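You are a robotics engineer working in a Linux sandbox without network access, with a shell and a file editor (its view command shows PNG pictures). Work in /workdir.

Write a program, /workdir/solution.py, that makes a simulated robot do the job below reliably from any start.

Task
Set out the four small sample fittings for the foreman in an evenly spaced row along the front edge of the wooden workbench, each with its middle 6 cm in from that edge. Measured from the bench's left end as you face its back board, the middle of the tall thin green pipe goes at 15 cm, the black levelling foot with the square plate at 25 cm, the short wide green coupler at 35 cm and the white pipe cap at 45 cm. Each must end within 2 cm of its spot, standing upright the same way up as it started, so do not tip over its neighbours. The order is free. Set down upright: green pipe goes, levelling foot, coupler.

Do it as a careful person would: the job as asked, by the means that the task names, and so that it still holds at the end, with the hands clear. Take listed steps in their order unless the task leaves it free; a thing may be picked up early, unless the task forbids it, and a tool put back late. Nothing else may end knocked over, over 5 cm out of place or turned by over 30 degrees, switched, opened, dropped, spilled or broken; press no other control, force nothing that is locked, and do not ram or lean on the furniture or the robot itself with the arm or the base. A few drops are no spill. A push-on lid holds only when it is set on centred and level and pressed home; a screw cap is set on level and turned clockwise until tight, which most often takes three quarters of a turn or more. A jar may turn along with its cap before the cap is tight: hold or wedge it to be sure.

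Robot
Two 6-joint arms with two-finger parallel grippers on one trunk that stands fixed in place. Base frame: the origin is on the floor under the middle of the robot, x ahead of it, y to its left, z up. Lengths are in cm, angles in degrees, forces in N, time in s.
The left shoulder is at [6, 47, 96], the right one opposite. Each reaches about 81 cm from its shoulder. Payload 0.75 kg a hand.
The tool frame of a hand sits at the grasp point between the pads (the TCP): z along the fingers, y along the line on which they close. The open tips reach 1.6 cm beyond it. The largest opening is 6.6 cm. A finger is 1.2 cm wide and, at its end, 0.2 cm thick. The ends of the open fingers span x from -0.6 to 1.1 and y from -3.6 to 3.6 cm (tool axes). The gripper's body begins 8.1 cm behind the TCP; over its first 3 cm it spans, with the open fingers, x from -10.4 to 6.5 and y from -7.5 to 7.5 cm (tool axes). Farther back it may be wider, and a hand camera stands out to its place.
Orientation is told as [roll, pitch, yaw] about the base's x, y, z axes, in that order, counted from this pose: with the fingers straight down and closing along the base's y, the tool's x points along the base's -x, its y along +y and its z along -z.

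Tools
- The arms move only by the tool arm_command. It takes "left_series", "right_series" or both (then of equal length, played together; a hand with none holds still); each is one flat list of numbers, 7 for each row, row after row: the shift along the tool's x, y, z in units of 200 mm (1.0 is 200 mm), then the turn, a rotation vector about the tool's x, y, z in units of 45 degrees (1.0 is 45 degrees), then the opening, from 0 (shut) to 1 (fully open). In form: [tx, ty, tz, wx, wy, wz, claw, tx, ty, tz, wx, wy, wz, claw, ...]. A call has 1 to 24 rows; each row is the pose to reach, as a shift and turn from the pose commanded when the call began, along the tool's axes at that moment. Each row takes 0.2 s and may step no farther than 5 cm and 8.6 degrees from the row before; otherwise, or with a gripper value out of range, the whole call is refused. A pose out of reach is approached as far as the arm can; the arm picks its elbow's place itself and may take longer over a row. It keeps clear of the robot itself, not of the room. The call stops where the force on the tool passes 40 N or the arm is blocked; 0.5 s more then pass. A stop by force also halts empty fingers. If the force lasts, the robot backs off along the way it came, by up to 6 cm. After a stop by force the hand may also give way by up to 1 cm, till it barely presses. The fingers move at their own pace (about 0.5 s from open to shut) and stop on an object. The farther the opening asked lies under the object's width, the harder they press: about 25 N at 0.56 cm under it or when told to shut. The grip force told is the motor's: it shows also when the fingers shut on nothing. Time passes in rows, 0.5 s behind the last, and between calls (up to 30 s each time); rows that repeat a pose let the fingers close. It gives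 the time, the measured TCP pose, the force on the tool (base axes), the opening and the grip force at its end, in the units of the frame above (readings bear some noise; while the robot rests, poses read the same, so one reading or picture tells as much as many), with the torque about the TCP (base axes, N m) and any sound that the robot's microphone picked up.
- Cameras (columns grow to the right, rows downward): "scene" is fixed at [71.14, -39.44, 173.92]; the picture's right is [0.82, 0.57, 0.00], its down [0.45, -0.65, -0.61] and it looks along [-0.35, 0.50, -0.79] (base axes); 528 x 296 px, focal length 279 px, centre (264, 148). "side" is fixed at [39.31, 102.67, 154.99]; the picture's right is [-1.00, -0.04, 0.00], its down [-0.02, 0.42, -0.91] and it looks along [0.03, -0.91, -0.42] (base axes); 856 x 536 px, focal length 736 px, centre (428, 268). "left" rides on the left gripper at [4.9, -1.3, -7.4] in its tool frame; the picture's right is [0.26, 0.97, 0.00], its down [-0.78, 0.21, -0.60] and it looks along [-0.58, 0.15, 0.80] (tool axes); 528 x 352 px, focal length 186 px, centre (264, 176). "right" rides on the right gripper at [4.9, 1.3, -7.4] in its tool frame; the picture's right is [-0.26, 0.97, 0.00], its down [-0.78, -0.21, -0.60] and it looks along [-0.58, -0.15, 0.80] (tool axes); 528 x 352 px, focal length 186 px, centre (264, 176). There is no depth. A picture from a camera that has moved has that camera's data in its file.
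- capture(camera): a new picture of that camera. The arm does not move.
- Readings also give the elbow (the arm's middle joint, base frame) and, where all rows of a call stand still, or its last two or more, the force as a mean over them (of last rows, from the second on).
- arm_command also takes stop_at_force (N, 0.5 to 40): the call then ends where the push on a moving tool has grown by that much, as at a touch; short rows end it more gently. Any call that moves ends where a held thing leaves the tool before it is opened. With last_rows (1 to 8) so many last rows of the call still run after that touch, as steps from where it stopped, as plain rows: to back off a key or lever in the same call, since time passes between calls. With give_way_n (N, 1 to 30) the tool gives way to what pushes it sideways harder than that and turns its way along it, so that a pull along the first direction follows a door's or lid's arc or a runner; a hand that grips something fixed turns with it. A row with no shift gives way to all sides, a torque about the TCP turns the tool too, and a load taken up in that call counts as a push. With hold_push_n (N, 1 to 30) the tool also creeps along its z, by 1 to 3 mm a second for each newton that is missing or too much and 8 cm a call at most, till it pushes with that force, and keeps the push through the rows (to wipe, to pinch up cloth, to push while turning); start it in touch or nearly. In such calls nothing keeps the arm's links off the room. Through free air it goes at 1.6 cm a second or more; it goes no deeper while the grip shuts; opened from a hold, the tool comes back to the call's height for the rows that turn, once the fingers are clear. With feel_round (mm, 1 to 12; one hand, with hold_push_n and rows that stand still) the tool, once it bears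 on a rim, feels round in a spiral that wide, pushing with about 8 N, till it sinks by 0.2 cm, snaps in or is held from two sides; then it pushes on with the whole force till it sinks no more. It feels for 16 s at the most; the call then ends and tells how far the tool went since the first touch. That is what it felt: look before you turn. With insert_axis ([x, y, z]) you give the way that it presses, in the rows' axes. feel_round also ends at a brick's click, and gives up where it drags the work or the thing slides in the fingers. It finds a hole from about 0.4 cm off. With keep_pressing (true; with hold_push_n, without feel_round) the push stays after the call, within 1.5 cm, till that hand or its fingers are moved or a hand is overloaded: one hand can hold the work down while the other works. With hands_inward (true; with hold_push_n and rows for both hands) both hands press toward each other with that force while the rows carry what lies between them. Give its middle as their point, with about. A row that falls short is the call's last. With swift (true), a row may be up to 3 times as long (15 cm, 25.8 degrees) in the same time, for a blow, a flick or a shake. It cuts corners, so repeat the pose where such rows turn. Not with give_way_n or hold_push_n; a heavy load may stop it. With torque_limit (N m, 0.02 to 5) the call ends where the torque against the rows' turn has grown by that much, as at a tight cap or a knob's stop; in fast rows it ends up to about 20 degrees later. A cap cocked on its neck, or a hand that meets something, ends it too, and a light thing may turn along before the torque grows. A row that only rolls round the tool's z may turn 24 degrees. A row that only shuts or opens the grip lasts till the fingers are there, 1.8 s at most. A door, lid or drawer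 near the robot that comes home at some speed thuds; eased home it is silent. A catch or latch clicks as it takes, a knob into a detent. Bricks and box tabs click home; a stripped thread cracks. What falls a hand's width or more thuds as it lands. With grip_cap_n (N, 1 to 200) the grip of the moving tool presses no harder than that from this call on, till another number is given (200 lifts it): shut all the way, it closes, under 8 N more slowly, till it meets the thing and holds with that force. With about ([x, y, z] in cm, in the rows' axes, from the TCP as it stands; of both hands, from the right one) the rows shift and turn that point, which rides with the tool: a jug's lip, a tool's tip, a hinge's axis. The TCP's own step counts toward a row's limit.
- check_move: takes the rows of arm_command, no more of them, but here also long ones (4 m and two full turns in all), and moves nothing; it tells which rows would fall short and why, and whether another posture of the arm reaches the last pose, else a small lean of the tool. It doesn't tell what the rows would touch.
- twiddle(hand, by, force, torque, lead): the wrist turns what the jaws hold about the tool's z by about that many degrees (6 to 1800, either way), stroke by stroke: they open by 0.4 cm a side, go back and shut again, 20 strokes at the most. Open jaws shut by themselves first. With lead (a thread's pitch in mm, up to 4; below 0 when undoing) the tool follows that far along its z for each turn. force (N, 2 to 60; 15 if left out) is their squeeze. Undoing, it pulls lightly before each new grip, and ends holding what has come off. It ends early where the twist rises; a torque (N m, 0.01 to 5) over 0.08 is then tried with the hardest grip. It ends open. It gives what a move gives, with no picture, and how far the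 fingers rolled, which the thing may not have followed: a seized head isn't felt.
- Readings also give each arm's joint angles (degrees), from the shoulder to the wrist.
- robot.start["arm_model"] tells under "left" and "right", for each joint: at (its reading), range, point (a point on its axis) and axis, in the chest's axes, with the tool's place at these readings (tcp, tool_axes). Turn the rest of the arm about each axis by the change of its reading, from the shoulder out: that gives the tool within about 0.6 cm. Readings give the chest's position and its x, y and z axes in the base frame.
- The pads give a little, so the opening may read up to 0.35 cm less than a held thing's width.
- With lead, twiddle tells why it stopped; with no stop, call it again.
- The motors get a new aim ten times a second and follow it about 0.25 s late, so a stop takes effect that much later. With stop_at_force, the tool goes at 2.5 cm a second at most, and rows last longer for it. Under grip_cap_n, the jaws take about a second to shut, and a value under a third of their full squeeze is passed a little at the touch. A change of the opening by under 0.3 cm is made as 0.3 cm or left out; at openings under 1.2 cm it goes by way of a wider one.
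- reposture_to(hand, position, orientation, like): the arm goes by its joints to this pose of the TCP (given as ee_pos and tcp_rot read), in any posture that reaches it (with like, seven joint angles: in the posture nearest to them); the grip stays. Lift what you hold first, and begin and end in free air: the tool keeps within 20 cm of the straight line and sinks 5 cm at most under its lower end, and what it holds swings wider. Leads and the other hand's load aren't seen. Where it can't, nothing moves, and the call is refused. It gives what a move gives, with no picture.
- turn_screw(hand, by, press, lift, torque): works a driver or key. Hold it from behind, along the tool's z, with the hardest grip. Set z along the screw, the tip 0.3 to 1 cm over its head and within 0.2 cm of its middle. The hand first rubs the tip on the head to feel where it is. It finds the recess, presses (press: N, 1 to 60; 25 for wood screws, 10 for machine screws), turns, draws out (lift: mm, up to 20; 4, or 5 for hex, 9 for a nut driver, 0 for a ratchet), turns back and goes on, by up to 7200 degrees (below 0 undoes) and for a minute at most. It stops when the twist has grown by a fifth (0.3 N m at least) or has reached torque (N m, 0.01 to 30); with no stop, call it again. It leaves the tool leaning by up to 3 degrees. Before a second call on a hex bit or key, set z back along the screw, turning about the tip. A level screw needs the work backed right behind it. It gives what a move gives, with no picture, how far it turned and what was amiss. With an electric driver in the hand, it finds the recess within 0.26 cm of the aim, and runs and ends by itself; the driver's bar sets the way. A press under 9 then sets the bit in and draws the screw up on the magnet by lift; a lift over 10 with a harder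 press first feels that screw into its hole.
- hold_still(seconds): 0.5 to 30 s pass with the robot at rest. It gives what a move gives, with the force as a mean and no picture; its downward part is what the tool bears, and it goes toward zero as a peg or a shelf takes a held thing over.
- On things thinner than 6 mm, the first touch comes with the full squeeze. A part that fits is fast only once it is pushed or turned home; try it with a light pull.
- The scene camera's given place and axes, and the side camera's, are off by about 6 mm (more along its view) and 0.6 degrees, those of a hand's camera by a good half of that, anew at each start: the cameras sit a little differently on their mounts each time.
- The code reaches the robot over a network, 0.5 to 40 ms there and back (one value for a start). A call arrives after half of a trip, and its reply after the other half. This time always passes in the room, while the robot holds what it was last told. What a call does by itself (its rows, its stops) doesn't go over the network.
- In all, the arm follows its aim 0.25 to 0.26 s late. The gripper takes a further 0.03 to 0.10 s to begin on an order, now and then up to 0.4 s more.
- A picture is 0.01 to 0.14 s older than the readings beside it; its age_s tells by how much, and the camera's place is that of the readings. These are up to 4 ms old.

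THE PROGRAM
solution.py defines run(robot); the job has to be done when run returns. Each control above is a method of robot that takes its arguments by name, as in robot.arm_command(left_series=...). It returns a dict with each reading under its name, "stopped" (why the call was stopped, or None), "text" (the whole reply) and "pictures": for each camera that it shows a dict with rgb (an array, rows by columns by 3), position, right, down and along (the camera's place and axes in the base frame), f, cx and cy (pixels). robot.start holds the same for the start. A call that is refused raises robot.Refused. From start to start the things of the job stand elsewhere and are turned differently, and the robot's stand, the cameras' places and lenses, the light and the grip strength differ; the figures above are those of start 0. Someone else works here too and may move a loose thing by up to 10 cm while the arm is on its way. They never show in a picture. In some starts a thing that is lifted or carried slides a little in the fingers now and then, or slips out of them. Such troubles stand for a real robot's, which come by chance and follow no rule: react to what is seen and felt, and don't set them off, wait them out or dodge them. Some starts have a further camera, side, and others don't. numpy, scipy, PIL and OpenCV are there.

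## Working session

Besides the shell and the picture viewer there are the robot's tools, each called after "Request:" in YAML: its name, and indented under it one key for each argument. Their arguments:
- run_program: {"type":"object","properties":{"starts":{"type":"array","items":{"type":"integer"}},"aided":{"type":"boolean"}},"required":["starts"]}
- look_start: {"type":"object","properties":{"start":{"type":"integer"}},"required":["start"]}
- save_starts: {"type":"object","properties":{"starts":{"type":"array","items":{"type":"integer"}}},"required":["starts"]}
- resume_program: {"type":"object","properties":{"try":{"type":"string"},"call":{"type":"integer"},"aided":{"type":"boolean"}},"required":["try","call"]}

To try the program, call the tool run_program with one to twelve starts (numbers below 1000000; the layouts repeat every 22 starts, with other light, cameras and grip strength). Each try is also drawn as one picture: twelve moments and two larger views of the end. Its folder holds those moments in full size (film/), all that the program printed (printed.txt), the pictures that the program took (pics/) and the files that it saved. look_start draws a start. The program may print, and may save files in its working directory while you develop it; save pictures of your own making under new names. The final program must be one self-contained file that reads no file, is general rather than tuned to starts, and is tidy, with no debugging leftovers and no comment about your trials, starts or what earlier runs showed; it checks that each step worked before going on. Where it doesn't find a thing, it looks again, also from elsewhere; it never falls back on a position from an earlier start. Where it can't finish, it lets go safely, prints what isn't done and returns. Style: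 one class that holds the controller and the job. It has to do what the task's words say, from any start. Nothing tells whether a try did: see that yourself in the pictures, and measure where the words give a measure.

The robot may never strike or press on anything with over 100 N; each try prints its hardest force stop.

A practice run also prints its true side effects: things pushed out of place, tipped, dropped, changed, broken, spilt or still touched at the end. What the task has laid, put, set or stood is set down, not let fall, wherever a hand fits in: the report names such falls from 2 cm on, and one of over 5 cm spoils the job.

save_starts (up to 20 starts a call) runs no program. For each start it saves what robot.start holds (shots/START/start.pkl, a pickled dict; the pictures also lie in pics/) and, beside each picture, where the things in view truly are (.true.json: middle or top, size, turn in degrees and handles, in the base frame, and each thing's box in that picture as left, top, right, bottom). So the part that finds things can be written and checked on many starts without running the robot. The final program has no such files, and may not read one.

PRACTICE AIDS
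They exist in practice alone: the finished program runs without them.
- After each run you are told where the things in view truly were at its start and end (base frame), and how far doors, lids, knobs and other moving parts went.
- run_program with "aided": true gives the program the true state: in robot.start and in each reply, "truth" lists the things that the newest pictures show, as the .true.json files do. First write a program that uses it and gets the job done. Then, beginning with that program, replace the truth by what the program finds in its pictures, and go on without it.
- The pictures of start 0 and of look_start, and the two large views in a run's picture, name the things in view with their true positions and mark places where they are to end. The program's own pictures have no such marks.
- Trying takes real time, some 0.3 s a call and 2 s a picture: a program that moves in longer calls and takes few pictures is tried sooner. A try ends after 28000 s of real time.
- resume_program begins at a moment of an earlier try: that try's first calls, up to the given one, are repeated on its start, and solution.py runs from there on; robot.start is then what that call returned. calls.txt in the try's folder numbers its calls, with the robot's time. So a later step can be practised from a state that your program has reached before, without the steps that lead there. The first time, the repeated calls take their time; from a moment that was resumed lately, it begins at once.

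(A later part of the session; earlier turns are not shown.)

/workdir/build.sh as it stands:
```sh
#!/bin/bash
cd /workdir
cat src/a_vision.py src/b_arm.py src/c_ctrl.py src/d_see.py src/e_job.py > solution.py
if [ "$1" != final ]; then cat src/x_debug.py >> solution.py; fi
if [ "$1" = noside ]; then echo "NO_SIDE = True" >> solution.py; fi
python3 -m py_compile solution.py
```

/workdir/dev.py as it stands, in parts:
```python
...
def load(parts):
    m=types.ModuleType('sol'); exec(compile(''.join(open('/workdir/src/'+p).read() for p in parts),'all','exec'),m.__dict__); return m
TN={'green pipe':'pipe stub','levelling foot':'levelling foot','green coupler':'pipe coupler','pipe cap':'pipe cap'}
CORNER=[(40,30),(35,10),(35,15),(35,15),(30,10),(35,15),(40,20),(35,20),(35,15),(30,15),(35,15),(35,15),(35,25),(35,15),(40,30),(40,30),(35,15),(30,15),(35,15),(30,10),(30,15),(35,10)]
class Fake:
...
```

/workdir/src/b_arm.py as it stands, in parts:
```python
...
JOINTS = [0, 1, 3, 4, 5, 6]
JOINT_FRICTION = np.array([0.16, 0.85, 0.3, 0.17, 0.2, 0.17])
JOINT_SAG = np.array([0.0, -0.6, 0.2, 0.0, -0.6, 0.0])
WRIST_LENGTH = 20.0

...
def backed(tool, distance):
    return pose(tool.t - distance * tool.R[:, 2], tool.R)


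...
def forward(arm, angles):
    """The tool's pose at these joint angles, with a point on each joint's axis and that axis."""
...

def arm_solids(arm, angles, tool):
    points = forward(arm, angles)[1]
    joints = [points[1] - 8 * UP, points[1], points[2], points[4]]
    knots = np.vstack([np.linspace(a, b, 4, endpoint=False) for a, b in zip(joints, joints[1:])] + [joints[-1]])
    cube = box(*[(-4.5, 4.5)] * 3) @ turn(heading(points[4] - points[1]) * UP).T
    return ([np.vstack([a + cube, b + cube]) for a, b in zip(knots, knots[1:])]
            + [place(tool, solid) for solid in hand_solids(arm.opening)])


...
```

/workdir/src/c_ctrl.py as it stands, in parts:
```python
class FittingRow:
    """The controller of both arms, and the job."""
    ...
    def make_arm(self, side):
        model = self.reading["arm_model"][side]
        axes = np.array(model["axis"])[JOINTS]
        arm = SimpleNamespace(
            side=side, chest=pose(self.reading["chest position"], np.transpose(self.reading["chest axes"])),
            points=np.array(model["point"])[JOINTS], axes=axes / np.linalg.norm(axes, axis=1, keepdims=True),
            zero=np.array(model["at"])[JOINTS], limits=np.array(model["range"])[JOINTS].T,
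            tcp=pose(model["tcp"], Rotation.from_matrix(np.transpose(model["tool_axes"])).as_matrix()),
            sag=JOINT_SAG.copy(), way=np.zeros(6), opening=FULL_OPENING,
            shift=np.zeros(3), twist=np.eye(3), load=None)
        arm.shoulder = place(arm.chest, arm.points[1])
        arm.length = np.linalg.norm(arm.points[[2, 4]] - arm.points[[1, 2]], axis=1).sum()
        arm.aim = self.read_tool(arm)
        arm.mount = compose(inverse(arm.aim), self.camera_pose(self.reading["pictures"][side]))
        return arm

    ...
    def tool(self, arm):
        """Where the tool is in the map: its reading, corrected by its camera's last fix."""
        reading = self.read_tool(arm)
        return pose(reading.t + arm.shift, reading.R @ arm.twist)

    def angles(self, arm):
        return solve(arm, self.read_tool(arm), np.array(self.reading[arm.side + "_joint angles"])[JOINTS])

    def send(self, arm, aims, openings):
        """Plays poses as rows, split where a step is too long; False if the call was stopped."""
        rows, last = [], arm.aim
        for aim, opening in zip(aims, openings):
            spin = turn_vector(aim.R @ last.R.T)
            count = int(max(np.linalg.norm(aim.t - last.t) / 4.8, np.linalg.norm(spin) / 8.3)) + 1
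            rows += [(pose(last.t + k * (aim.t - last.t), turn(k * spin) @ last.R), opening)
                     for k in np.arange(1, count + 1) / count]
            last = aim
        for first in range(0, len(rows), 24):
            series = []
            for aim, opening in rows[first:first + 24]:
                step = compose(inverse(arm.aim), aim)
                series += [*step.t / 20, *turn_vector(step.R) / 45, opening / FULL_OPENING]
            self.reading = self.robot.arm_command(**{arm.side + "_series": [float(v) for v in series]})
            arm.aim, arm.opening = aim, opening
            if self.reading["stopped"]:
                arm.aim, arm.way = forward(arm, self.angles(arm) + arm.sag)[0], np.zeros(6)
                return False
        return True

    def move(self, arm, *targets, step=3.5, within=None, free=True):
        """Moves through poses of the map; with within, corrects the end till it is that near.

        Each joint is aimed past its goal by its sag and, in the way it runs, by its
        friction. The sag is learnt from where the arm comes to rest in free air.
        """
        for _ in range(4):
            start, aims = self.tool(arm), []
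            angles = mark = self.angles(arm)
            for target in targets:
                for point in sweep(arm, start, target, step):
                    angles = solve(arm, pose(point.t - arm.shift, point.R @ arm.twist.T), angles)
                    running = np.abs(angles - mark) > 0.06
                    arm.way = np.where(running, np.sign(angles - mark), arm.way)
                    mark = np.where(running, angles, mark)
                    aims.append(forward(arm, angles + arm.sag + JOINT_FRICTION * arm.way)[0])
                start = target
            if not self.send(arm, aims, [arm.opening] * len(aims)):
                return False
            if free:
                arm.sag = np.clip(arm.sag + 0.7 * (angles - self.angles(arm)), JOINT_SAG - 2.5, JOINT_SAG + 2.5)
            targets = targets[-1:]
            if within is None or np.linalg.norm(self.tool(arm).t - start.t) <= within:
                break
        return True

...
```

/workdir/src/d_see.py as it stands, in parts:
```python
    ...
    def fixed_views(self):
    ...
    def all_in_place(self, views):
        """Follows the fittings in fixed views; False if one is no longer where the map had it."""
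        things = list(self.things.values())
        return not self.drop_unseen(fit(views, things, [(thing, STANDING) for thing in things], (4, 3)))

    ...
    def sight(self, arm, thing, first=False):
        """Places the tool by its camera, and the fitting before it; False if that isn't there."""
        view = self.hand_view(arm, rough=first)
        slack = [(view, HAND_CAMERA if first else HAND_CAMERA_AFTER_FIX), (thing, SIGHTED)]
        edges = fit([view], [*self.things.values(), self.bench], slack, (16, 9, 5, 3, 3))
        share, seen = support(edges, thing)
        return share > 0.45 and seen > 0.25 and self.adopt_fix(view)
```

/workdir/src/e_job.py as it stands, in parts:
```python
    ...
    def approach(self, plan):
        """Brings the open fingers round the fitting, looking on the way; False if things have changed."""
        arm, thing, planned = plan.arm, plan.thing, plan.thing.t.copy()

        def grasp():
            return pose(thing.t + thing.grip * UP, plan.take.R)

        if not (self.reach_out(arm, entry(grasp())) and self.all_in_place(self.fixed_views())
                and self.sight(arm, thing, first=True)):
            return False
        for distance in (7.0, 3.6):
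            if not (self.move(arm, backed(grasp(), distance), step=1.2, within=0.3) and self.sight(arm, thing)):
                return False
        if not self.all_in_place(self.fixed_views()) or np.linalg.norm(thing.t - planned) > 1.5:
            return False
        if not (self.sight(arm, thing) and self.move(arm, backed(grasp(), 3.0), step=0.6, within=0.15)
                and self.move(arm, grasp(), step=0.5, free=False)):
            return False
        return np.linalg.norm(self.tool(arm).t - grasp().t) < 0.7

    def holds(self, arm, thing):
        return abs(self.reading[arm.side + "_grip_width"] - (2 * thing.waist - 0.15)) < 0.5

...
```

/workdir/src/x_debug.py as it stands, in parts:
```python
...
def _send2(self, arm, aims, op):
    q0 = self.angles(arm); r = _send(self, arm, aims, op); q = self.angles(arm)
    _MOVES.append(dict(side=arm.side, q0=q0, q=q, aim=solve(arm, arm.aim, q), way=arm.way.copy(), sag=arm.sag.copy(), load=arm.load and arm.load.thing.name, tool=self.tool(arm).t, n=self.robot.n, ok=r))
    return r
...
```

```bash
cd /workdir && cat > scan.py <<'EOF'
import sys, re, glob, pickle, numpy as np
from dev import TN, CORNER
np.set_printoptions(precision=2,suppress=True,linewidth=200)
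for d in sorted(sum([glob.glob(f'runs/{a}*') for a in sys.argv[1:]],[]),key=lambda p:(p[:9],int(p.split('start')[1]))):
    try: L=open(d+'/dbg.txt').read().splitlines()
    except: continue
    n=sum('next_plan' in l and 'None' not in l for l in L); sv=sum(' survey ' in l for l in L)
    print('==',d,'plans',n,'surveys',sv)
    hold=None
    for l in L:
        w=l.split()
        if len(w)<4: continue
        if 'STOP' in l or 'SOUND' in l or (w[2] in('sight','grip','check_load','approach','all_in_place') and w[3]=='False') or (w[2]=='move' and w[4]=='False'): print('  ',l[:200])
        if w[2]=='grip' and w[3]=='True':
            x=[float(v) for v in re.findall(r'-?\d+\.\d*',l.split('hold')[1])]; hold=np.array(x[:6])
        if w[2]=='check_load' and w[3]=='True':
            x=np.array([float(v) for v in re.findall(r'-?\d+\.\d*',l.split('hold')[1])][:6])
            if np.abs(x[:3]-hold[:3]).max()>.4 or np.abs(x[3:]-hold[3:]).max()>.06: print('   SLIDE',hold,l[:200])
            hold=x
EOF
python3 scan.py 007 008; grep -E "next_plan|refresh|survey" runs/008_start5/dbg.txt | cut -c1-220
```

```text
== runs/007_start0 plans 4 surveys 2
== runs/007_start1 plans 4 surveys 2
== runs/008_start2 plans 4 surveys 2
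== runs/008_start3 plans 4 surveys 2
== runs/008_start4 plans 4 surveys 2
== runs/008_start5 plans 7 surveys 2
   71 95s approach False
   165 204s approach False
== runs/008_start6 plans 4 surveys 2
== runs/008_start7 plans 4 surveys 2
   SLIDE [ 3.32  0.    5.4  -0.5  -0.   -0.86] 74 103s check_load True ('pipe', 0.91, 0.66) w 2.33 hold [3.17 0.01 5.64] [-0.42 -0.01 -0.91] base [50.03  9.11 91.84] true [[50.1, 9.1, 96.5], 0]
== runs/008_start8 plans 4 surveys 2
   SLIDE [ 1.33 -0.    2.43 -0.42  0.   -0.91] 147 182s check_load True ('pler', 0.84, 0.61) w 3.21 hold [ 1.53 -0.01  2.02] [-0.44 -0.02 -0.9 ] base [ 63.69 -33.34  92.47] true [[63.4, -33.0, 94.3], 0]
== runs/008_start9 plans 4 surveys 2
== runs/008_start10 plans 4 surveys 2
== runs/008_start11 plans 4 surveys 2
16 37s survey bench [35.36 15.05] True  foot [ 10.75 -23.34] e[ 0.37 -0.11]  cap [ 17.1 -43.7] e[ 0.39 -0.28] pipe [24.11 -7.5 ] e[0.46 0.01] pler [ 15.62 -52.34] e[ 0.4  -0.32]
16 37s next_plan levelling foot right tilt 30 cost 0.0 stops [array([46.07, -8.31, 98.9 ]), array([41.32, -9.96, 98.9 ])]
55 80s refresh bench [35.36 15.05] True  foot [  6.17 -24.82] e[ 0.29 -0.08]  cap [ 17.11 -43.66] e[ 0.4  -0.24] pipe [24.11 -7.53] e[ 0.46 -0.02] pler [ 15.61 -52.34] e[ 0.39 -0.32]
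55 80s next_plan green pipe left tilt 35 cost 0.3 stops [array([59.46,  7.48, 98.5 ]), array([41.34,  0.04, 98.5 ])]
76 105s refresh bench [35.36 15.05] True  foot [  6.17 -24.82] e[ 0.29 -0.08]  cap [ 17.11 -43.66] e[ 0.4  -0.24] pipe [24.1 -7.5] e[0.45 0.  ] pler [ 15.61 -52.34] e[ 0.39 -0.32]
76 105s next_plan green coupler right tilt 30 cost 0.3 stops [array([ 50.89, -37.32,  94.9 ]), array([ 45.28, -34.31,  94.9 ]), array([ 41.31, -19.96,  94.9 ])]
113 149s refresh bench [35.36 15.05] True  foot [  6.17 -24.82] e[ 0.29 -0.08]  cap [ 17.11 -43.67] e[ 0.4  -0.25] pipe [24.11 -7.52] e[ 0.46 -0.01] pler [  5.86 -33.9 ] e[ 0.37 -0.17]
113 149s next_plan pipe cap right tilt 30 cost 0.0 stops [array([ 52.4 , -28.65,  94.6 ]), array([ 41.29, -29.96,  94.6 ])]
147 188s refresh bench [35.36 15.05] True  foot [  6.17 -24.82] e[ 0.29 -0.09]  cap [  6.08 -44.81] e[ 0.37 -0.27] pipe [24.11 -7.52] e[ 0.46 -0.01] pler [  5.86 -33.89] e[ 0.37 -0.16]
147 188s next_plan green pipe left tilt 35 cost 0.3 stops [array([59.46,  7.49, 98.5 ]), array([41.34,  0.04, 98.5 ])]
170 214s refresh bench [35.36 15.05] True  foot [  6.17 -24.82] e[ 0.29 -0.08]  cap [  6.08 -44.83] e[ 0.37 -0.29] pipe [24.11 -7.51] e[ 0.46 -0.01] pler [  5.86 -33.9 ] e[ 0.36 -0.17]
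170 214s next_plan green pipe left tilt 35 cost 0.3 stops [array([59.46,  7.49, 98.5 ]), array([41.34,  0.04, 98.5 ])]
206 258s refresh bench [35.36 15.05] True  foot [  6.17 -24.82] e[ 0.29 -0.08]  cap [  6.08 -44.83] e[ 0.37 -0.3 ] pipe [  5.56 -15.04] e[ 0.3  -0.01] pler [  5.86 -33.9 ] e[ 0.36 -0.17]
206 258s next_plan green coupler right tilt 25 cost 1.4 stops [array([ 41.16, -18.87,  94.9 ]), array([ 41.31, -19.96,  94.9 ])]
243 298s refresh bench [35.36 15.05] True  foot [  6.17 -24.82] e[ 0.29 -0.09]  cap [  6.08 -44.82] e[ 0.37 -0.28] pipe [  5.56 -15.04] e[ 0.3 -0. ] pler [  6.05 -35.22] e[ 0.36 -0.18]
243 298s next_plan None
257 328s survey bench [35.32 14.82] True  foot [  6.19 -24.76] e[ 0.27 -0.25] pipe [  5.57 -14.94] e[ 0.27 -0.13]  cap [  6.08 -44.71] e[ 0.32 -0.4 ] pler [  6.06 -35.11] e[ 0.32 -0.3 ]
257 328s next_plan None
```

```bash
cd /workdir && awk '$1>=56 && $1<=72 || $1>=148 && $1<=166 || $1>=171 && $1<=186' runs/008_start5/dbg.txt | grep -v all_in | cut -c1-200; awk '$1>=90 && $1<=108' runs/008_start5/dbg.txt | cut -c1-220
```

```text
57 87s move l True to [ 54.56  11.1  105.  ] err [-0.03 -0.18 -0.85] [1.3 0.1 0.1] F [-16.5, 12.2, -6.8] w 6.6
60 87s sight True ('pipe', 0.94, 1.0) shift [ 0.28 -0.13 -0.2 ] twist [-2.9  1.1  2.2] at [59.45  7.53] true [59.0, 7.5, 94.5]
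61 88s move l True to [ 56.22   9.92 102.03] err [-0.01 -0.04 -0.29] [0.2 0.2 0.3] F [-17.2, 10.5, -3.8] w 6.6
62 88s sight True ('pipe', 0.93, 1.0) shift [ 0.22 -0.18 -0.23] twist [-2.5  1.4  2.4] at [59.39  7.56] true [59.0, 7.5, 94.5]
63 90s move l True to [57.73  8.79 99.25] err [0.25 0.12 0.05] [ 0.1 -0.5 -0.2] F [-8.0, 5.7, 1.6] w 6.6
64 90s sight True ('pipe', 0.93, 1.0) shift [ 0.18 -0.23 -0.3 ] twist [-2.3  1.4  2.4] at [59.36  7.6 ] true [59.0, 7.5, 94.5]
67 90s sight True ('pipe', 0.95, 1.0) shift [ 0.2  -0.24 -0.33] twist [-2.3  1.4  2.4] at [59.35  7.6 ] true [59.0, 7.5, 94.5]
70 93s move l True to [57.96  8.63 98.76] err [ 0.01 -0.08  0.08] [-0.  -0.  -0.2] F [-1.4, 0.7, -7.5] w 6.6
71 95s move l True to [59.35  7.6  96.3 ] err [ 0.2  -0.15  0.65] [-0.3 -0.7 -0.2] F [-19.5, 14.6, -4.0] w 6.6
71 95s approach False
72 97s move l True to [ 54.9   10.88 105.  ] err [ 0.2  -0.07  0.06] [0. 0. 0.] F [18.2, -13.5, 4.2] w 6.6
149 195s move l True to [ 54.56  11.11 105.  ] err [-0.66 -0.54 -0.26] [ 0.7  0.2 -0.1] F [-15.2, 10.0, -5.5] w 6.6
152 195s sight True ('pipe', 0.94, 1.0) shift [ 0.4  -0.28 -0.08] twist [-2.6  1.8  2.3] at [59.36  7.52] true [59.0, 7.5, 94.5]
154 197s move l True to [ 56.13   9.91 102.03] err [0.03 0.02 0.17] [-0.1 -0.1 -0. ] F [-7.2, 6.4, 1.7] w 6.6
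155 197s sight True ('pipe', 0.95, 1.0) shift [ 0.35 -0.33 -0.26] twist [-2.4  2.3  2.4] at [59.37  7.56] true [59.0, 7.5, 94.5]
156 199s move l True to [57.7   8.79 99.25] err [-0.1   0.03 -0.25] [ 0.3 -0.   0.3] F [-15.3, 12.0, -2.3] w 6.6
157 199s sight True ('pipe', 0.97, 1.0) shift [ 0.33 -0.35 -0.31] twist [-2.3  2.4  2.4] at [59.38  7.6 ] true [59.0, 7.5, 94.5]
160 199s sight True ('pipe', 0.96, 1.0) shift [ 0.36 -0.39 -0.31] twist [-2.3  2.4  2.5] at [59.38  7.59] true [59.0, 7.5, 94.5]
164 202s move l True to [57.99  8.62 98.76] err [ 0.07  0.07 -0.3 ] [0.1 0.3 0. ] F [10.5, -7.2, -2.8] w 6.6
165 204s move l True to [59.38  7.59 96.3 ] err [ 0.05 -0.02  0.78] [-0.3 -0.8  0.1] F [-10.0, 7.6, 1.0] w 6.6
165 204s approach False
166 206s move l True to [ 54.8   10.94 105.  ] err [-0.04 -0.19  0.15] [-0.2 -0.2 -0.1] F [14.8, -11.0, 1.2] w 6.6
172 221s move l True to [ 54.56  11.11 105.  ] err [-0.66 -0.27 -0.3 ] [ 1.1  0.1 -0.4] F [-13.8, 11.0, -4.3] w 6.6
175 221s sight True ('pipe', 0.96, 1.0) shift [ 0.54 -0.33 -0.15] twist [-2.4  2.5  2.3] at [59.37  7.54] true [59.0, 7.5, 94.5]
176 223s move l True to [ 56.15   9.93 102.03] err [ 0.25 -0.01  0.14] [ 0.1 -0.5  0.2] F [-12.6, 8.5, -2.6] w 6.6
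177 223s sight True ('pipe', 0.96, 1.0) shift [ 0.49 -0.41 -0.24] twist [-2.3  2.7  2.5] at [59.43  7.56] true [59.0, 7.5, 94.5]
178 224s move l True to [57.77  8.79 99.25] err [ 0.02 -0.03 -0.22] [ 0.3  0.3 -0.1] F [-17.2, 11.7, -2.4] w 6.6
179 224s sight True ('pipe', 0.96, 1.0) shift [ 0.47 -0.4  -0.32] twist [-2.3  2.8  2.4] at [59.47  7.58] true [59.0, 7.5, 94.5]
182 224s sight True ('pipe', 0.96, 1.0) shift [ 0.48 -0.37 -0.34] twist [-2.3  2.7  2.4] at [59.45  7.59] true [59.0, 7.5, 94.5]
183 225s move l True to [58.07  8.61 98.76] err [ 0.1   0.04 -0.04] [ 0.1  0.2 -0. ] F [-17.5, 11.6, -3.4] w 6.6
184 227s move l True to [59.45  7.59 96.3 ] err [-0.05  0.11  0.  ] [-0.2 -0.1  0.1] F [-17.5, 12.7, -1.9] w 6.6
184 227s approach True
185 229s grip True w 2.36 f 32.0 hold (array([3.71, 0.  , 5.08]), array([-0.58, -0.  , -0.82]))
90 118s move r True to [ 50.79 -37.3   92.7 ] err [-0.13 -0.16  0.12] [-0.2 -0.2 -0.2] F [-13.0, -1.8, 1.0] w 6.6
90 118s approach True
91 120s grip True w 3.16 f 32.7 hold (array([ 1.45, -0.  ,  2.46]), array([-0.51,  0.  , -0.86]))
93 122s move r True to [ 50.82 -37.35  95.05] err [-0.06 -0.1  -0.11] [-0.3  0.2 -0.3] F [-1.0, 0.7, -10.5] w 3.16
94 122s check_load True ('pler', 0.92, 0.62) w 3.16 hold [ 1.38 -0.01  2.77] [-0.51 -0.01 -0.86] base [ 50.95 -37.41  91.85] true [[50.5, -37.1, 94.3], 0]
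96 128s move r True to [ 41.31 -19.96  94.9 ] err [ 0.18 -0.08  0.33] [-0.1 -0.6 -0.4] F [-10.6, -9.5, -1.5] w 3.15
97 128s check_load True ('pler', 0.92, 0.62) w 3.15 hold [ 1.36 -0.04  2.92] [-0.5  -0.01 -0.86] base [ 41.76 -19.91  92.02] true [[41.1, -18.9, 94.4], 3]
98 130s move r True to [ 41.03 -20.08  94.41] err [0.08 0.   0.11] [-0.  -0.3  0.1] F [4.5, 0.8, 5.6] w 3.15
99 130s move r True to [ 41.03 -20.08  94.11] err [-0.05  0.19  0.19] [ 0.5 -0.2  0.1] F [1.3, 2.2, 6.2] w 3.15
100 131s move r True to [ 41.03 -20.08  93.81] err [ 0.13 -0.11  0.16] [ 0.  -0.1 -0.3] F [2.3, 0.9, 7.0] w 3.15
101 132s move r True to [ 41.03 -20.08  93.51] err [ 0.01 -0.06  0.2 ] [ 0.2 -0.3 -0.2] F [2.2, 0.2, 8.0] w 3.15
102 133s move r True to [ 41.03 -20.08  93.21] err [-0.05  0.06  0.25] [ 0.2 -0.3 -0.2] F [2.4, 1.1, 7.4] w 3.15
103 133s move r True to [ 41.03 -20.08  92.91] err [ 0.06 -0.04  0.15] [ 0.2 -0.3 -0.1] F [1.6, 2.9, 7.6] w 3.15
104 134s move r True to [ 41.03 -20.08  92.61] err [ 0.11 -0.01  0.41] [ 0.3 -0.5 -0.3] F [1.6, -1.1, 10.2] w 3.15
105 135s move r True to [ 41.03 -20.08  92.31] err [0.11 0.06 0.7 ] [ 0.4 -0.7 -0.2] F [0.0, -3.2, 12.6] w 3.15
106 135s move r True to [ 41.14 -20.02  93.01] err [ 0.01  0.   -0.02] [ 0.  -0.  -0.1] F [-0.1, 0.0, 5.5] w 3.15
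108 141s move r True to [ 38.63 -21.85  98.1 ] err [-0.01  0.01  0.04] [0.1 0.1 0. ] F [13.6, 8.9, -1.5] w 6.6
```

```bash
cd /workdir && cat > moved.py <<'EOF'
import sys, glob, pickle, numpy as np
for d in sorted(sum([glob.glob(f'runs/{a}*') for a in sys.argv[1:]],[]),key=lambda p:(p[:9],int(p.split('start')[1]))):
    st,L,M=pickle.load(open(d+'/log.pkl','rb')); last={}; rd=st; out=[]
    for n,(nm,k,o) in enumerate([('s',{},st)]+L):
        if 'left_ee_pos' in o: rd=o
        for t in o.get('truth') or []:
            if 'centre' not in t: continue
            c=np.array(t['centre'])
            if t['name'] in last and np.linalg.norm(c-last[t['name']][0])>.5:
                dist=min(np.linalg.norm(np.array(rd[s+'_ee_pos'])-c) for s in('left','right'))
                if dist>9 or t['name'] not in('pipe stub','levelling foot','pipe coupler','pipe cap'): out.append((t['name'],last[t['name']][1],n,last[t['name']][0].tolist(),c.tolist(),round(dist)))
            last[t['name']]=c,n
    print(d,list(st['pictures']),out)
EOF
python3 moved.py 007 008
cat > jl.py <<'EOF'
import sys, glob, pickle, numpy as np
np.set_printoptions(precision=2,suppress=True,linewidth=200)
A=[]
for d in sorted(sum([glob.glob(f'runs/{a}*') for a in sys.argv[1:]],[]),key=lambda p:(p[:9],int(p.split('start')[1]))):
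    st,L,M=pickle.load(open(d+'/log.pkl','rb'))
    for side in('left','right'):
        m=[x for x in M if x['side']==side and x['tool'][2]<106 and x['tool'][2]>97.5]
        lag=np.array([x['aim']-x['q'] for x in m]); dq=np.array([x['q']-x['q0'] for x in m]); way=np.array([x['way'] for x in m])
        f=[];s=[];sd=[]
        for j in range(6):
            p=lag[(dq[:,j]>.15)&(way[:,j]>0),j]; n=lag[(dq[:,j]<-.15)&(way[:,j]<0),j]
            if len(p) and len(n): f.append((np.median(p)-np.median(n))/2); s.append((np.median(p)+np.median(n))/2); sd.append(np.r_[p-np.median(p),n-np.median(n)].std())
            else: f.append(np.nan); s.append(np.nan); sd.append(np.nan)
        print(d[5:],side[0],'f',np.array(f),'sag',np.array(s),'sd',np.array(sd)); A.append(f+s+sd)
print(np.nanmedian(A,0).reshape(3,6))
EOF
python3 jl.py 007 008
```

```text
runs/007_start0 ['scene', 'right', 'left', 'side'] []
runs/007_start1 ['scene', 'right', 'left', 'side'] []
runs/008_start2 ['scene', 'right', 'left', 'side'] []
runs/008_start3 ['scene', 'right', 'left', 'side'] []
runs/008_start4 ['scene', 'right', 'left', 'side'] []
runs/008_start5 ['scene', 'right', 'left', 'side'] []
runs/008_start6 ['scene', 'right', 'left', 'side'] []
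runs/008_start7 ['scene', 'right', 'left', 'side'] []
runs/008_start8 ['scene', 'right', 'left', 'side'] []
runs/008_start9 ['scene', 'right', 'left', 'side'] []
runs/008_start10 ['scene', 'right', 'left', 'side'] []
runs/008_start11 ['scene', 'right', 'left', 'side'] []
007_start0 l f [ 0.11  0.96  0.28  0.09  0.19 -0.21] sag [-0.17 -1.01 -0.35  0.89 -0.23 -0.41] sd [0.08 0.21 0.29 0.2  0.29 0.28]
007_start0 r f [0.13 1.16 0.54 0.16 0.2  0.06] sag [ 0.02 -0.56 -0.06 -0.39 -0.12 -0.03] sd [0.09 0.31 0.24 0.31 0.23 0.25]
007_start1 l f [0.12 1.07 0.32 0.02 0.25 0.04] sag [ 0.03 -0.25 -0.38 -0.24  0.04  0.04] sd [0.1  0.24 0.3  0.21 0.26 0.15]
007_start1 r f [0.12 0.83 0.43 0.12 0.35 0.06] sag [ 0.01 -0.46 -0.03 -0.2  -0.25  0.16] sd [0.11 0.38 0.2  0.3  0.28 0.29]
008_start2 l f [0.15 1.08 0.36 0.04 0.25 0.08] sag [ 0.08 -0.3  -0.2  -0.43 -0.11  0.12] sd [0.09 0.1  0.1  0.27 0.08 0.31]
008_start2 r f [0.12 0.93 0.45 0.12 0.31 0.18] sag [-0.01 -0.59  0.04 -0.09 -0.27 -0.03] sd [0.14 0.35 0.23 0.34 0.24 0.27]
008_start3 l f [-0.01  1.21  0.25  0.05  0.23  0.16] sag [-0.42 -1.28 -0.35  1.31 -0.21 -0.46] sd [0.12 0.16 0.21 0.12 0.24 0.13]
008_start3 r f [0.08 0.99 0.35 0.02 0.18 0.22] sag [ 0.03 -0.69 -0.02 -0.01 -0.26  0.1 ] sd [0.13 0.34 0.26 0.29 0.23 0.29]
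008_start4 l f [ 0.05  1.21  0.41  0.04  0.22 -0.06] sag [-0.19 -1.14 -0.18  0.7  -0.21 -0.3 ] sd [0.07 0.15 0.21 0.1  0.25 0.13]
008_start4 r f [ 0.1   0.81  0.29  0.09  0.19 -0.  ] sag [-0.03 -0.5  -0.02  0.07 -0.33 -0.03] sd [0.19 0.43 0.26 0.29 0.19 0.33]
008_start5 l f [0.08 1.22 0.37 0.22 0.17 0.15] sag [-0.3  -1.   -0.53  1.12  0.03 -0.3 ] sd [0.14 0.22 0.37 0.29 0.2  0.26]
008_start5 r f [ 0.07  0.95  0.45 -0.04  0.21  0.09] sag [-0.12 -0.56  0.01  0.39 -0.14 -0.23] sd [0.18 0.39 0.23 0.27 0.26 0.26]
008_start6 l f [ 0.12  1.13  0.46  0.07  0.21 -0.01] sag [-0.3  -1.44  0.02  1.22 -0.19 -0.45] sd [0.12 0.16 0.25 0.1  0.33 0.18]
008_start6 r f [ 0.1   1.16  0.33  0.13  0.32 -0.01] sag [ 0.11 -0.77  0.07 -0.55 -0.35  0.39] sd [0.17 0.37 0.28 0.32 0.32 0.37]
008_start7 l f [0.12 1.15 0.42 0.16 0.39 0.06] sag [-0.47 -1.18 -0.29  1.57 -0.11 -0.79] sd [0.13 0.14 0.16 0.23 0.24 0.36]
008_start7 r f [0.04 0.82 0.43 0.05 0.32 0.21] sag [ 0.08 -0.43 -0.04 -0.14 -0.29  0.17] sd [0.09 0.31 0.24 0.32 0.28 0.29]
008_start8 l f [0.09 1.12 0.44 0.1  0.17 0.  ] sag [-0.1  -1.18 -0.21  0.85 -0.18 -0.06] sd [0.18 0.14 0.31 0.26 0.25 0.19]
008_start8 r f [ 0.08  0.95  0.43 -0.04  0.21 -0.02] sag [ 0.05 -0.57 -0.2   0.11 -0.08 -0.11] sd [0.12 0.34 0.25 0.32 0.24 0.22]
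008_start9 l f [0.14 1.24 0.63 0.12 0.2  0.21] sag [-0.1  -0.97 -0.22  1.01 -0.1  -0.32] sd [0.01 0.13 0.22 0.08 0.19 0.15]
008_start9 r f [0.12 0.86 0.62 0.09 0.32 0.19] sag [-0.05 -0.36 -0.12  0.28 -0.11 -0.12] sd [0.27 0.37 0.32 0.4  0.26 0.39]
008_start10 l f [ 0.1   1.15  0.38 -0.01  0.24  0.12] sag [-0.22 -1.23 -0.3   1.31 -0.25 -0.53] sd [0.17 0.27 0.34 0.26 0.28 0.28]
008_start10 r f [ 0.14  0.66  0.35 -0.18  0.32  0.07] sag [-0.02 -0.2  -0.16  0.01 -0.12 -0.05] sd [0.19 0.16 0.24 0.19 0.23 0.23]
008_start11 l f [0.12 1.13 0.38 0.09 0.19 0.05] sag [-0.22 -1.29  0.03  0.82 -0.37 -0.23] sd [0.09 0.23 0.36 0.21 0.26 0.18]
008_start11 r f [ 0.05  0.86  0.36  0.    0.3  -0.1 ] sag [-0.21 -0.39 -0.2   0.55 -0.18 -0.25] sd [0.13 0.3  0.22 0.31 0.22 0.24]
[[ 0.1   1.07  0.4   0.08  0.23  0.06]
 [-0.07 -0.64 -0.17  0.34 -0.19 -0.12]
 [ 0.13  0.26  0.25  0.27  0.24  0.26]]
```

```bash
cd /workdir && cat > jl2.py <<'EOF'
from dev import *
import glob
import matplotlib; matplotlib.use('Agg'); import matplotlib.pyplot as plt
EOF
python3 jl2.py 2>&1 | tail -1
cat > jl2.py <<'EOF'
from dev import *
import glob
S=load(['a_vision.py','b_arm.py','c_ctrl.py'])
R=[]
for i,d in enumerate(sorted(glob.glob('runs/00[78]*'))):
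    st,L,M=pickle.load(open(d+'/log.pkl','rb')); j=S.FittingRow(Fake(st))
    for x in M:
        a=j.arms[x['side']=='right']; tool,P,ax=S.forward(a,x['q']); rad=lambda p: (p-P[1])[:2]@(P[4]-P[1])[:2]/np.linalg.norm((P[4]-P[1])[:2])
        R.append([2*i+(x['side']=='right'),rad(P[2]),rad(P[4]),rad(tool.t),x['tool'][2],*(x['aim']-x['q']),*(x['q']-x['q0']),*x['way'],x['n']])
R=np.array(R); np.save('v/lag.npy',R)
for jn in (1,2,4):
    k=(np.abs(R[:,11+jn])>.15)&(np.sign(R[:,11+jn])==R[:,17+jn])&(R[:,4]>97.5); r=R[k]; w=r[:,17+jn]; y=r[:,5+jn]
    print('joint',jn,len(r))
    for lo,hi in((0,28),(28,38),(38,45),(45,52),(52,58),(58,64),(64,70)):
        b=(r[:,3]>=lo)&(r[:,3]<hi); p=y[b&(w>0)]; n=y[b&(w<0)]
        if len(p) and len(n): print('  ',lo,hi,len(p),len(n),'pos %.2f±%.2f neg %.2f±%.2f'%(np.median(p),p.std(),np.median(n),n.std()))
    X=np.c_[np.ones(len(r)),r[:,3]/50,w,w*r[:,3]/50]; c=np.linalg.lstsq(X,y,rcond=None)[0]; print('  fit',c,(y-X@c).std(), 'const',(y-X[:,[0,2]]@np.linalg.lstsq(X[:,[0,2]],y,rcond=None)[0]).std())
    G=(r[:,:1]==np.unique(r[:,0])).astype(float); X2=np.c_[X,G,G*w[:,None]]; print('  per run',(y-X2@np.linalg.lstsq(X2,y,rcond=None)[0]).std())
    X3=np.c_[X,np.abs(r[:,11+jn]).clip(0,5)*w]; c=np.linalg.lstsq(X3,y,rcond=None)[0]; print('  with length',c,(y-X3@c).std())
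EOF
python3 jl2.py
```

```text
ModuleNotFoundError: No module named 'matplotlib'
joint 1 518
   0 28 3 90 pos -0.01±0.27 neg -0.63±0.42
   28 38 8 28 pos 0.55±0.26 neg -1.04±0.23
   38 45 39 31 pos 0.56±0.27 neg -1.34±0.22
   45 52 89 37 pos 0.28±0.35 neg -1.85±0.29
   52 58 62 34 pos 0.25±0.36 neg -2.20±0.40
   58 64 62 24 pos 0.15±0.33 neg -2.45±0.40
   64 70 10 1 pos -0.09±0.32 neg -1.90±0.00
  fit [ 0.97 -1.73  0.27  0.82] 0.3491957929614161 const 0.5805703039462909
  per run 0.27994661462073395
  with length [ 0.96 -1.72  0.13  0.89  0.02] 0.34736566610322805
joint 2 500
   0 28 79 12 pos -0.27±0.35 neg -0.60±0.29
   28 38 10 21 pos 0.46±0.27 neg -0.61±0.17
   38 45 27 33 pos 0.33±0.22 neg -0.62±0.36
   45 52 37 74 pos 0.28±0.30 neg -0.50±0.57
   52 58 34 57 pos 0.21±0.29 neg -0.59±0.39
   58 64 30 65 pos 0.32±0.32 neg -0.56±0.40
   64 70 6 15 pos -0.04±0.58 neg -0.69±0.34
  fit [-0.6   0.4   0.08  0.3 ] 0.4033056857355441 const 0.42418622430824243
  per run 0.3408338311188102
  with length [-0.63  0.44 -0.1   0.41  0.03] 0.4001883187322417
joint 4 531
   0 28 51 18 pos 0.02±0.18 neg -0.00±0.20
   28 38 28 11 pos 0.16±0.15 neg -0.44±0.30
   38 45 36 39 pos 0.09±0.24 neg -0.28±0.26
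   45 52 66 48 pos 0.10±0.32 neg -0.44±0.30
   52 58 45 60 pos 0.03±0.33 neg -0.42±0.26
   58 64 39 69 pos -0.03±0.28 neg -0.43±0.28
   64 70 13 8 pos 0.01±0.21 neg -0.41±0.36
  fit [ 0.09 -0.25  0.05  0.18] 0.2793137851485796 const 0.28611577396012733
  per run 0.2451536699397584
  with length [ 0.11 -0.26 -0.13  0.27  0.02] 0.2766265884920487
```

```bash
cd /workdir && python3 - <<'EOF'
p='src/b_arm.py'; s=open(p).read()
a=s.index('JOINT_FRICTION ='); b=s.index('WRIST_LENGTH =')
s=s[:a]+'''# Degrees by which each joint trails its aim: a constant part, and a part for each cm of reach.
JOINT_FRICTION = np.array([[0.1, 0.25, 0.37, 0.08, 0.22, 0.06], [0, 0.016, 0, 0, 0, 0]])
JOINT_SAG = np.array([[0.0, 0.97, -0.15, 0.0, -0.19, 0.0], [0, -0.035, 0, 0, 0, 0]])
'''+s[b:]
s=s.replace('''def arm_solids(''','''def lead(arm, angles, tool):
    """The aim that brings the joints to these angles: past them by their sag and their friction."""
    reach = np.array([1, np.hypot(*(tool.t - arm.shoulder)[:2])])
    return forward(arm, angles + arm.bias + reach @ JOINT_SAG + arm.way * (reach @ JOINT_FRICTION))[0]


def arm_solids(''')
open(p,'w').write(s)
p='src/c_ctrl.py'; s=open(p).read()
s=s.replace("sag=JOINT_SAG.copy(), way","bias=np.zeros(6), way")
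s=s.replace("arm.aim, arm.way = forward(arm, self.angles(arm) + arm.sag)[0], np.zeros(6)","arm.way = np.zeros(6)\n                arm.aim = lead(arm, self.angles(arm), self.tool(arm))")
s=s.replace("aims.append(forward(arm, angles + arm.sag + JOINT_FRICTION * arm.way)[0])","aims.append(lead(arm, angles, point))")
s=s.replace("arm.sag = np.clip(arm.sag + 0.7 * (angles - self.angles(arm)), JOINT_SAG - 2.5, JOINT_SAG + 2.5)","arm.bias = np.clip(arm.bias + np.clip(0.7 * (angles - self.angles(arm)), -0.7, 0.7), -3, 3)")
s=s.replace('''        Each joint is aimed past its goal by its sag and, in the way it runs, by its
        friction. The sag is learnt from where the arm comes to rest in free air.
''','''        What the joints still lack where the arm comes to rest in free air is added to later aims.
''')
open(p,'w').write(s)
p='src/e_job.py'; s=open(p).read()
a=s.index('        for distance in (7.0, 3.6):'); b=s.index('    def holds')
s=s[:a]+'''        if not (self.move(arm, backed(grasp(), 7.0), step=1.2, within=0.5) and self.sight(arm, thing)
                and self.move(arm, backed(grasp(), 4.0), step=0.8) and self.all_in_place(self.fixed_views())
                and self.sight(arm, thing) and np.linalg.norm(thing.t - planned) < 1.5):
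            return False
        for distance, within in ((3.3, 0.2), (1.0, None), (0.0, None)):
            target = backed(grasp(), distance)
            if not self.move(arm, target, step=0.5, within=within) or np.linalg.norm(self.tool(arm).t - target.t) > 1.1:
                return False
        return True

'''+s[b:]
open(p,'w').write(s)
p='src/x_debug.py'; s=open(p).read()
s=s.replace("sag=arm.sag.copy()","sag=arm.bias.copy()")
open(p,'w').write(s)
EOF
./build.sh
```

```text
(no output)
```

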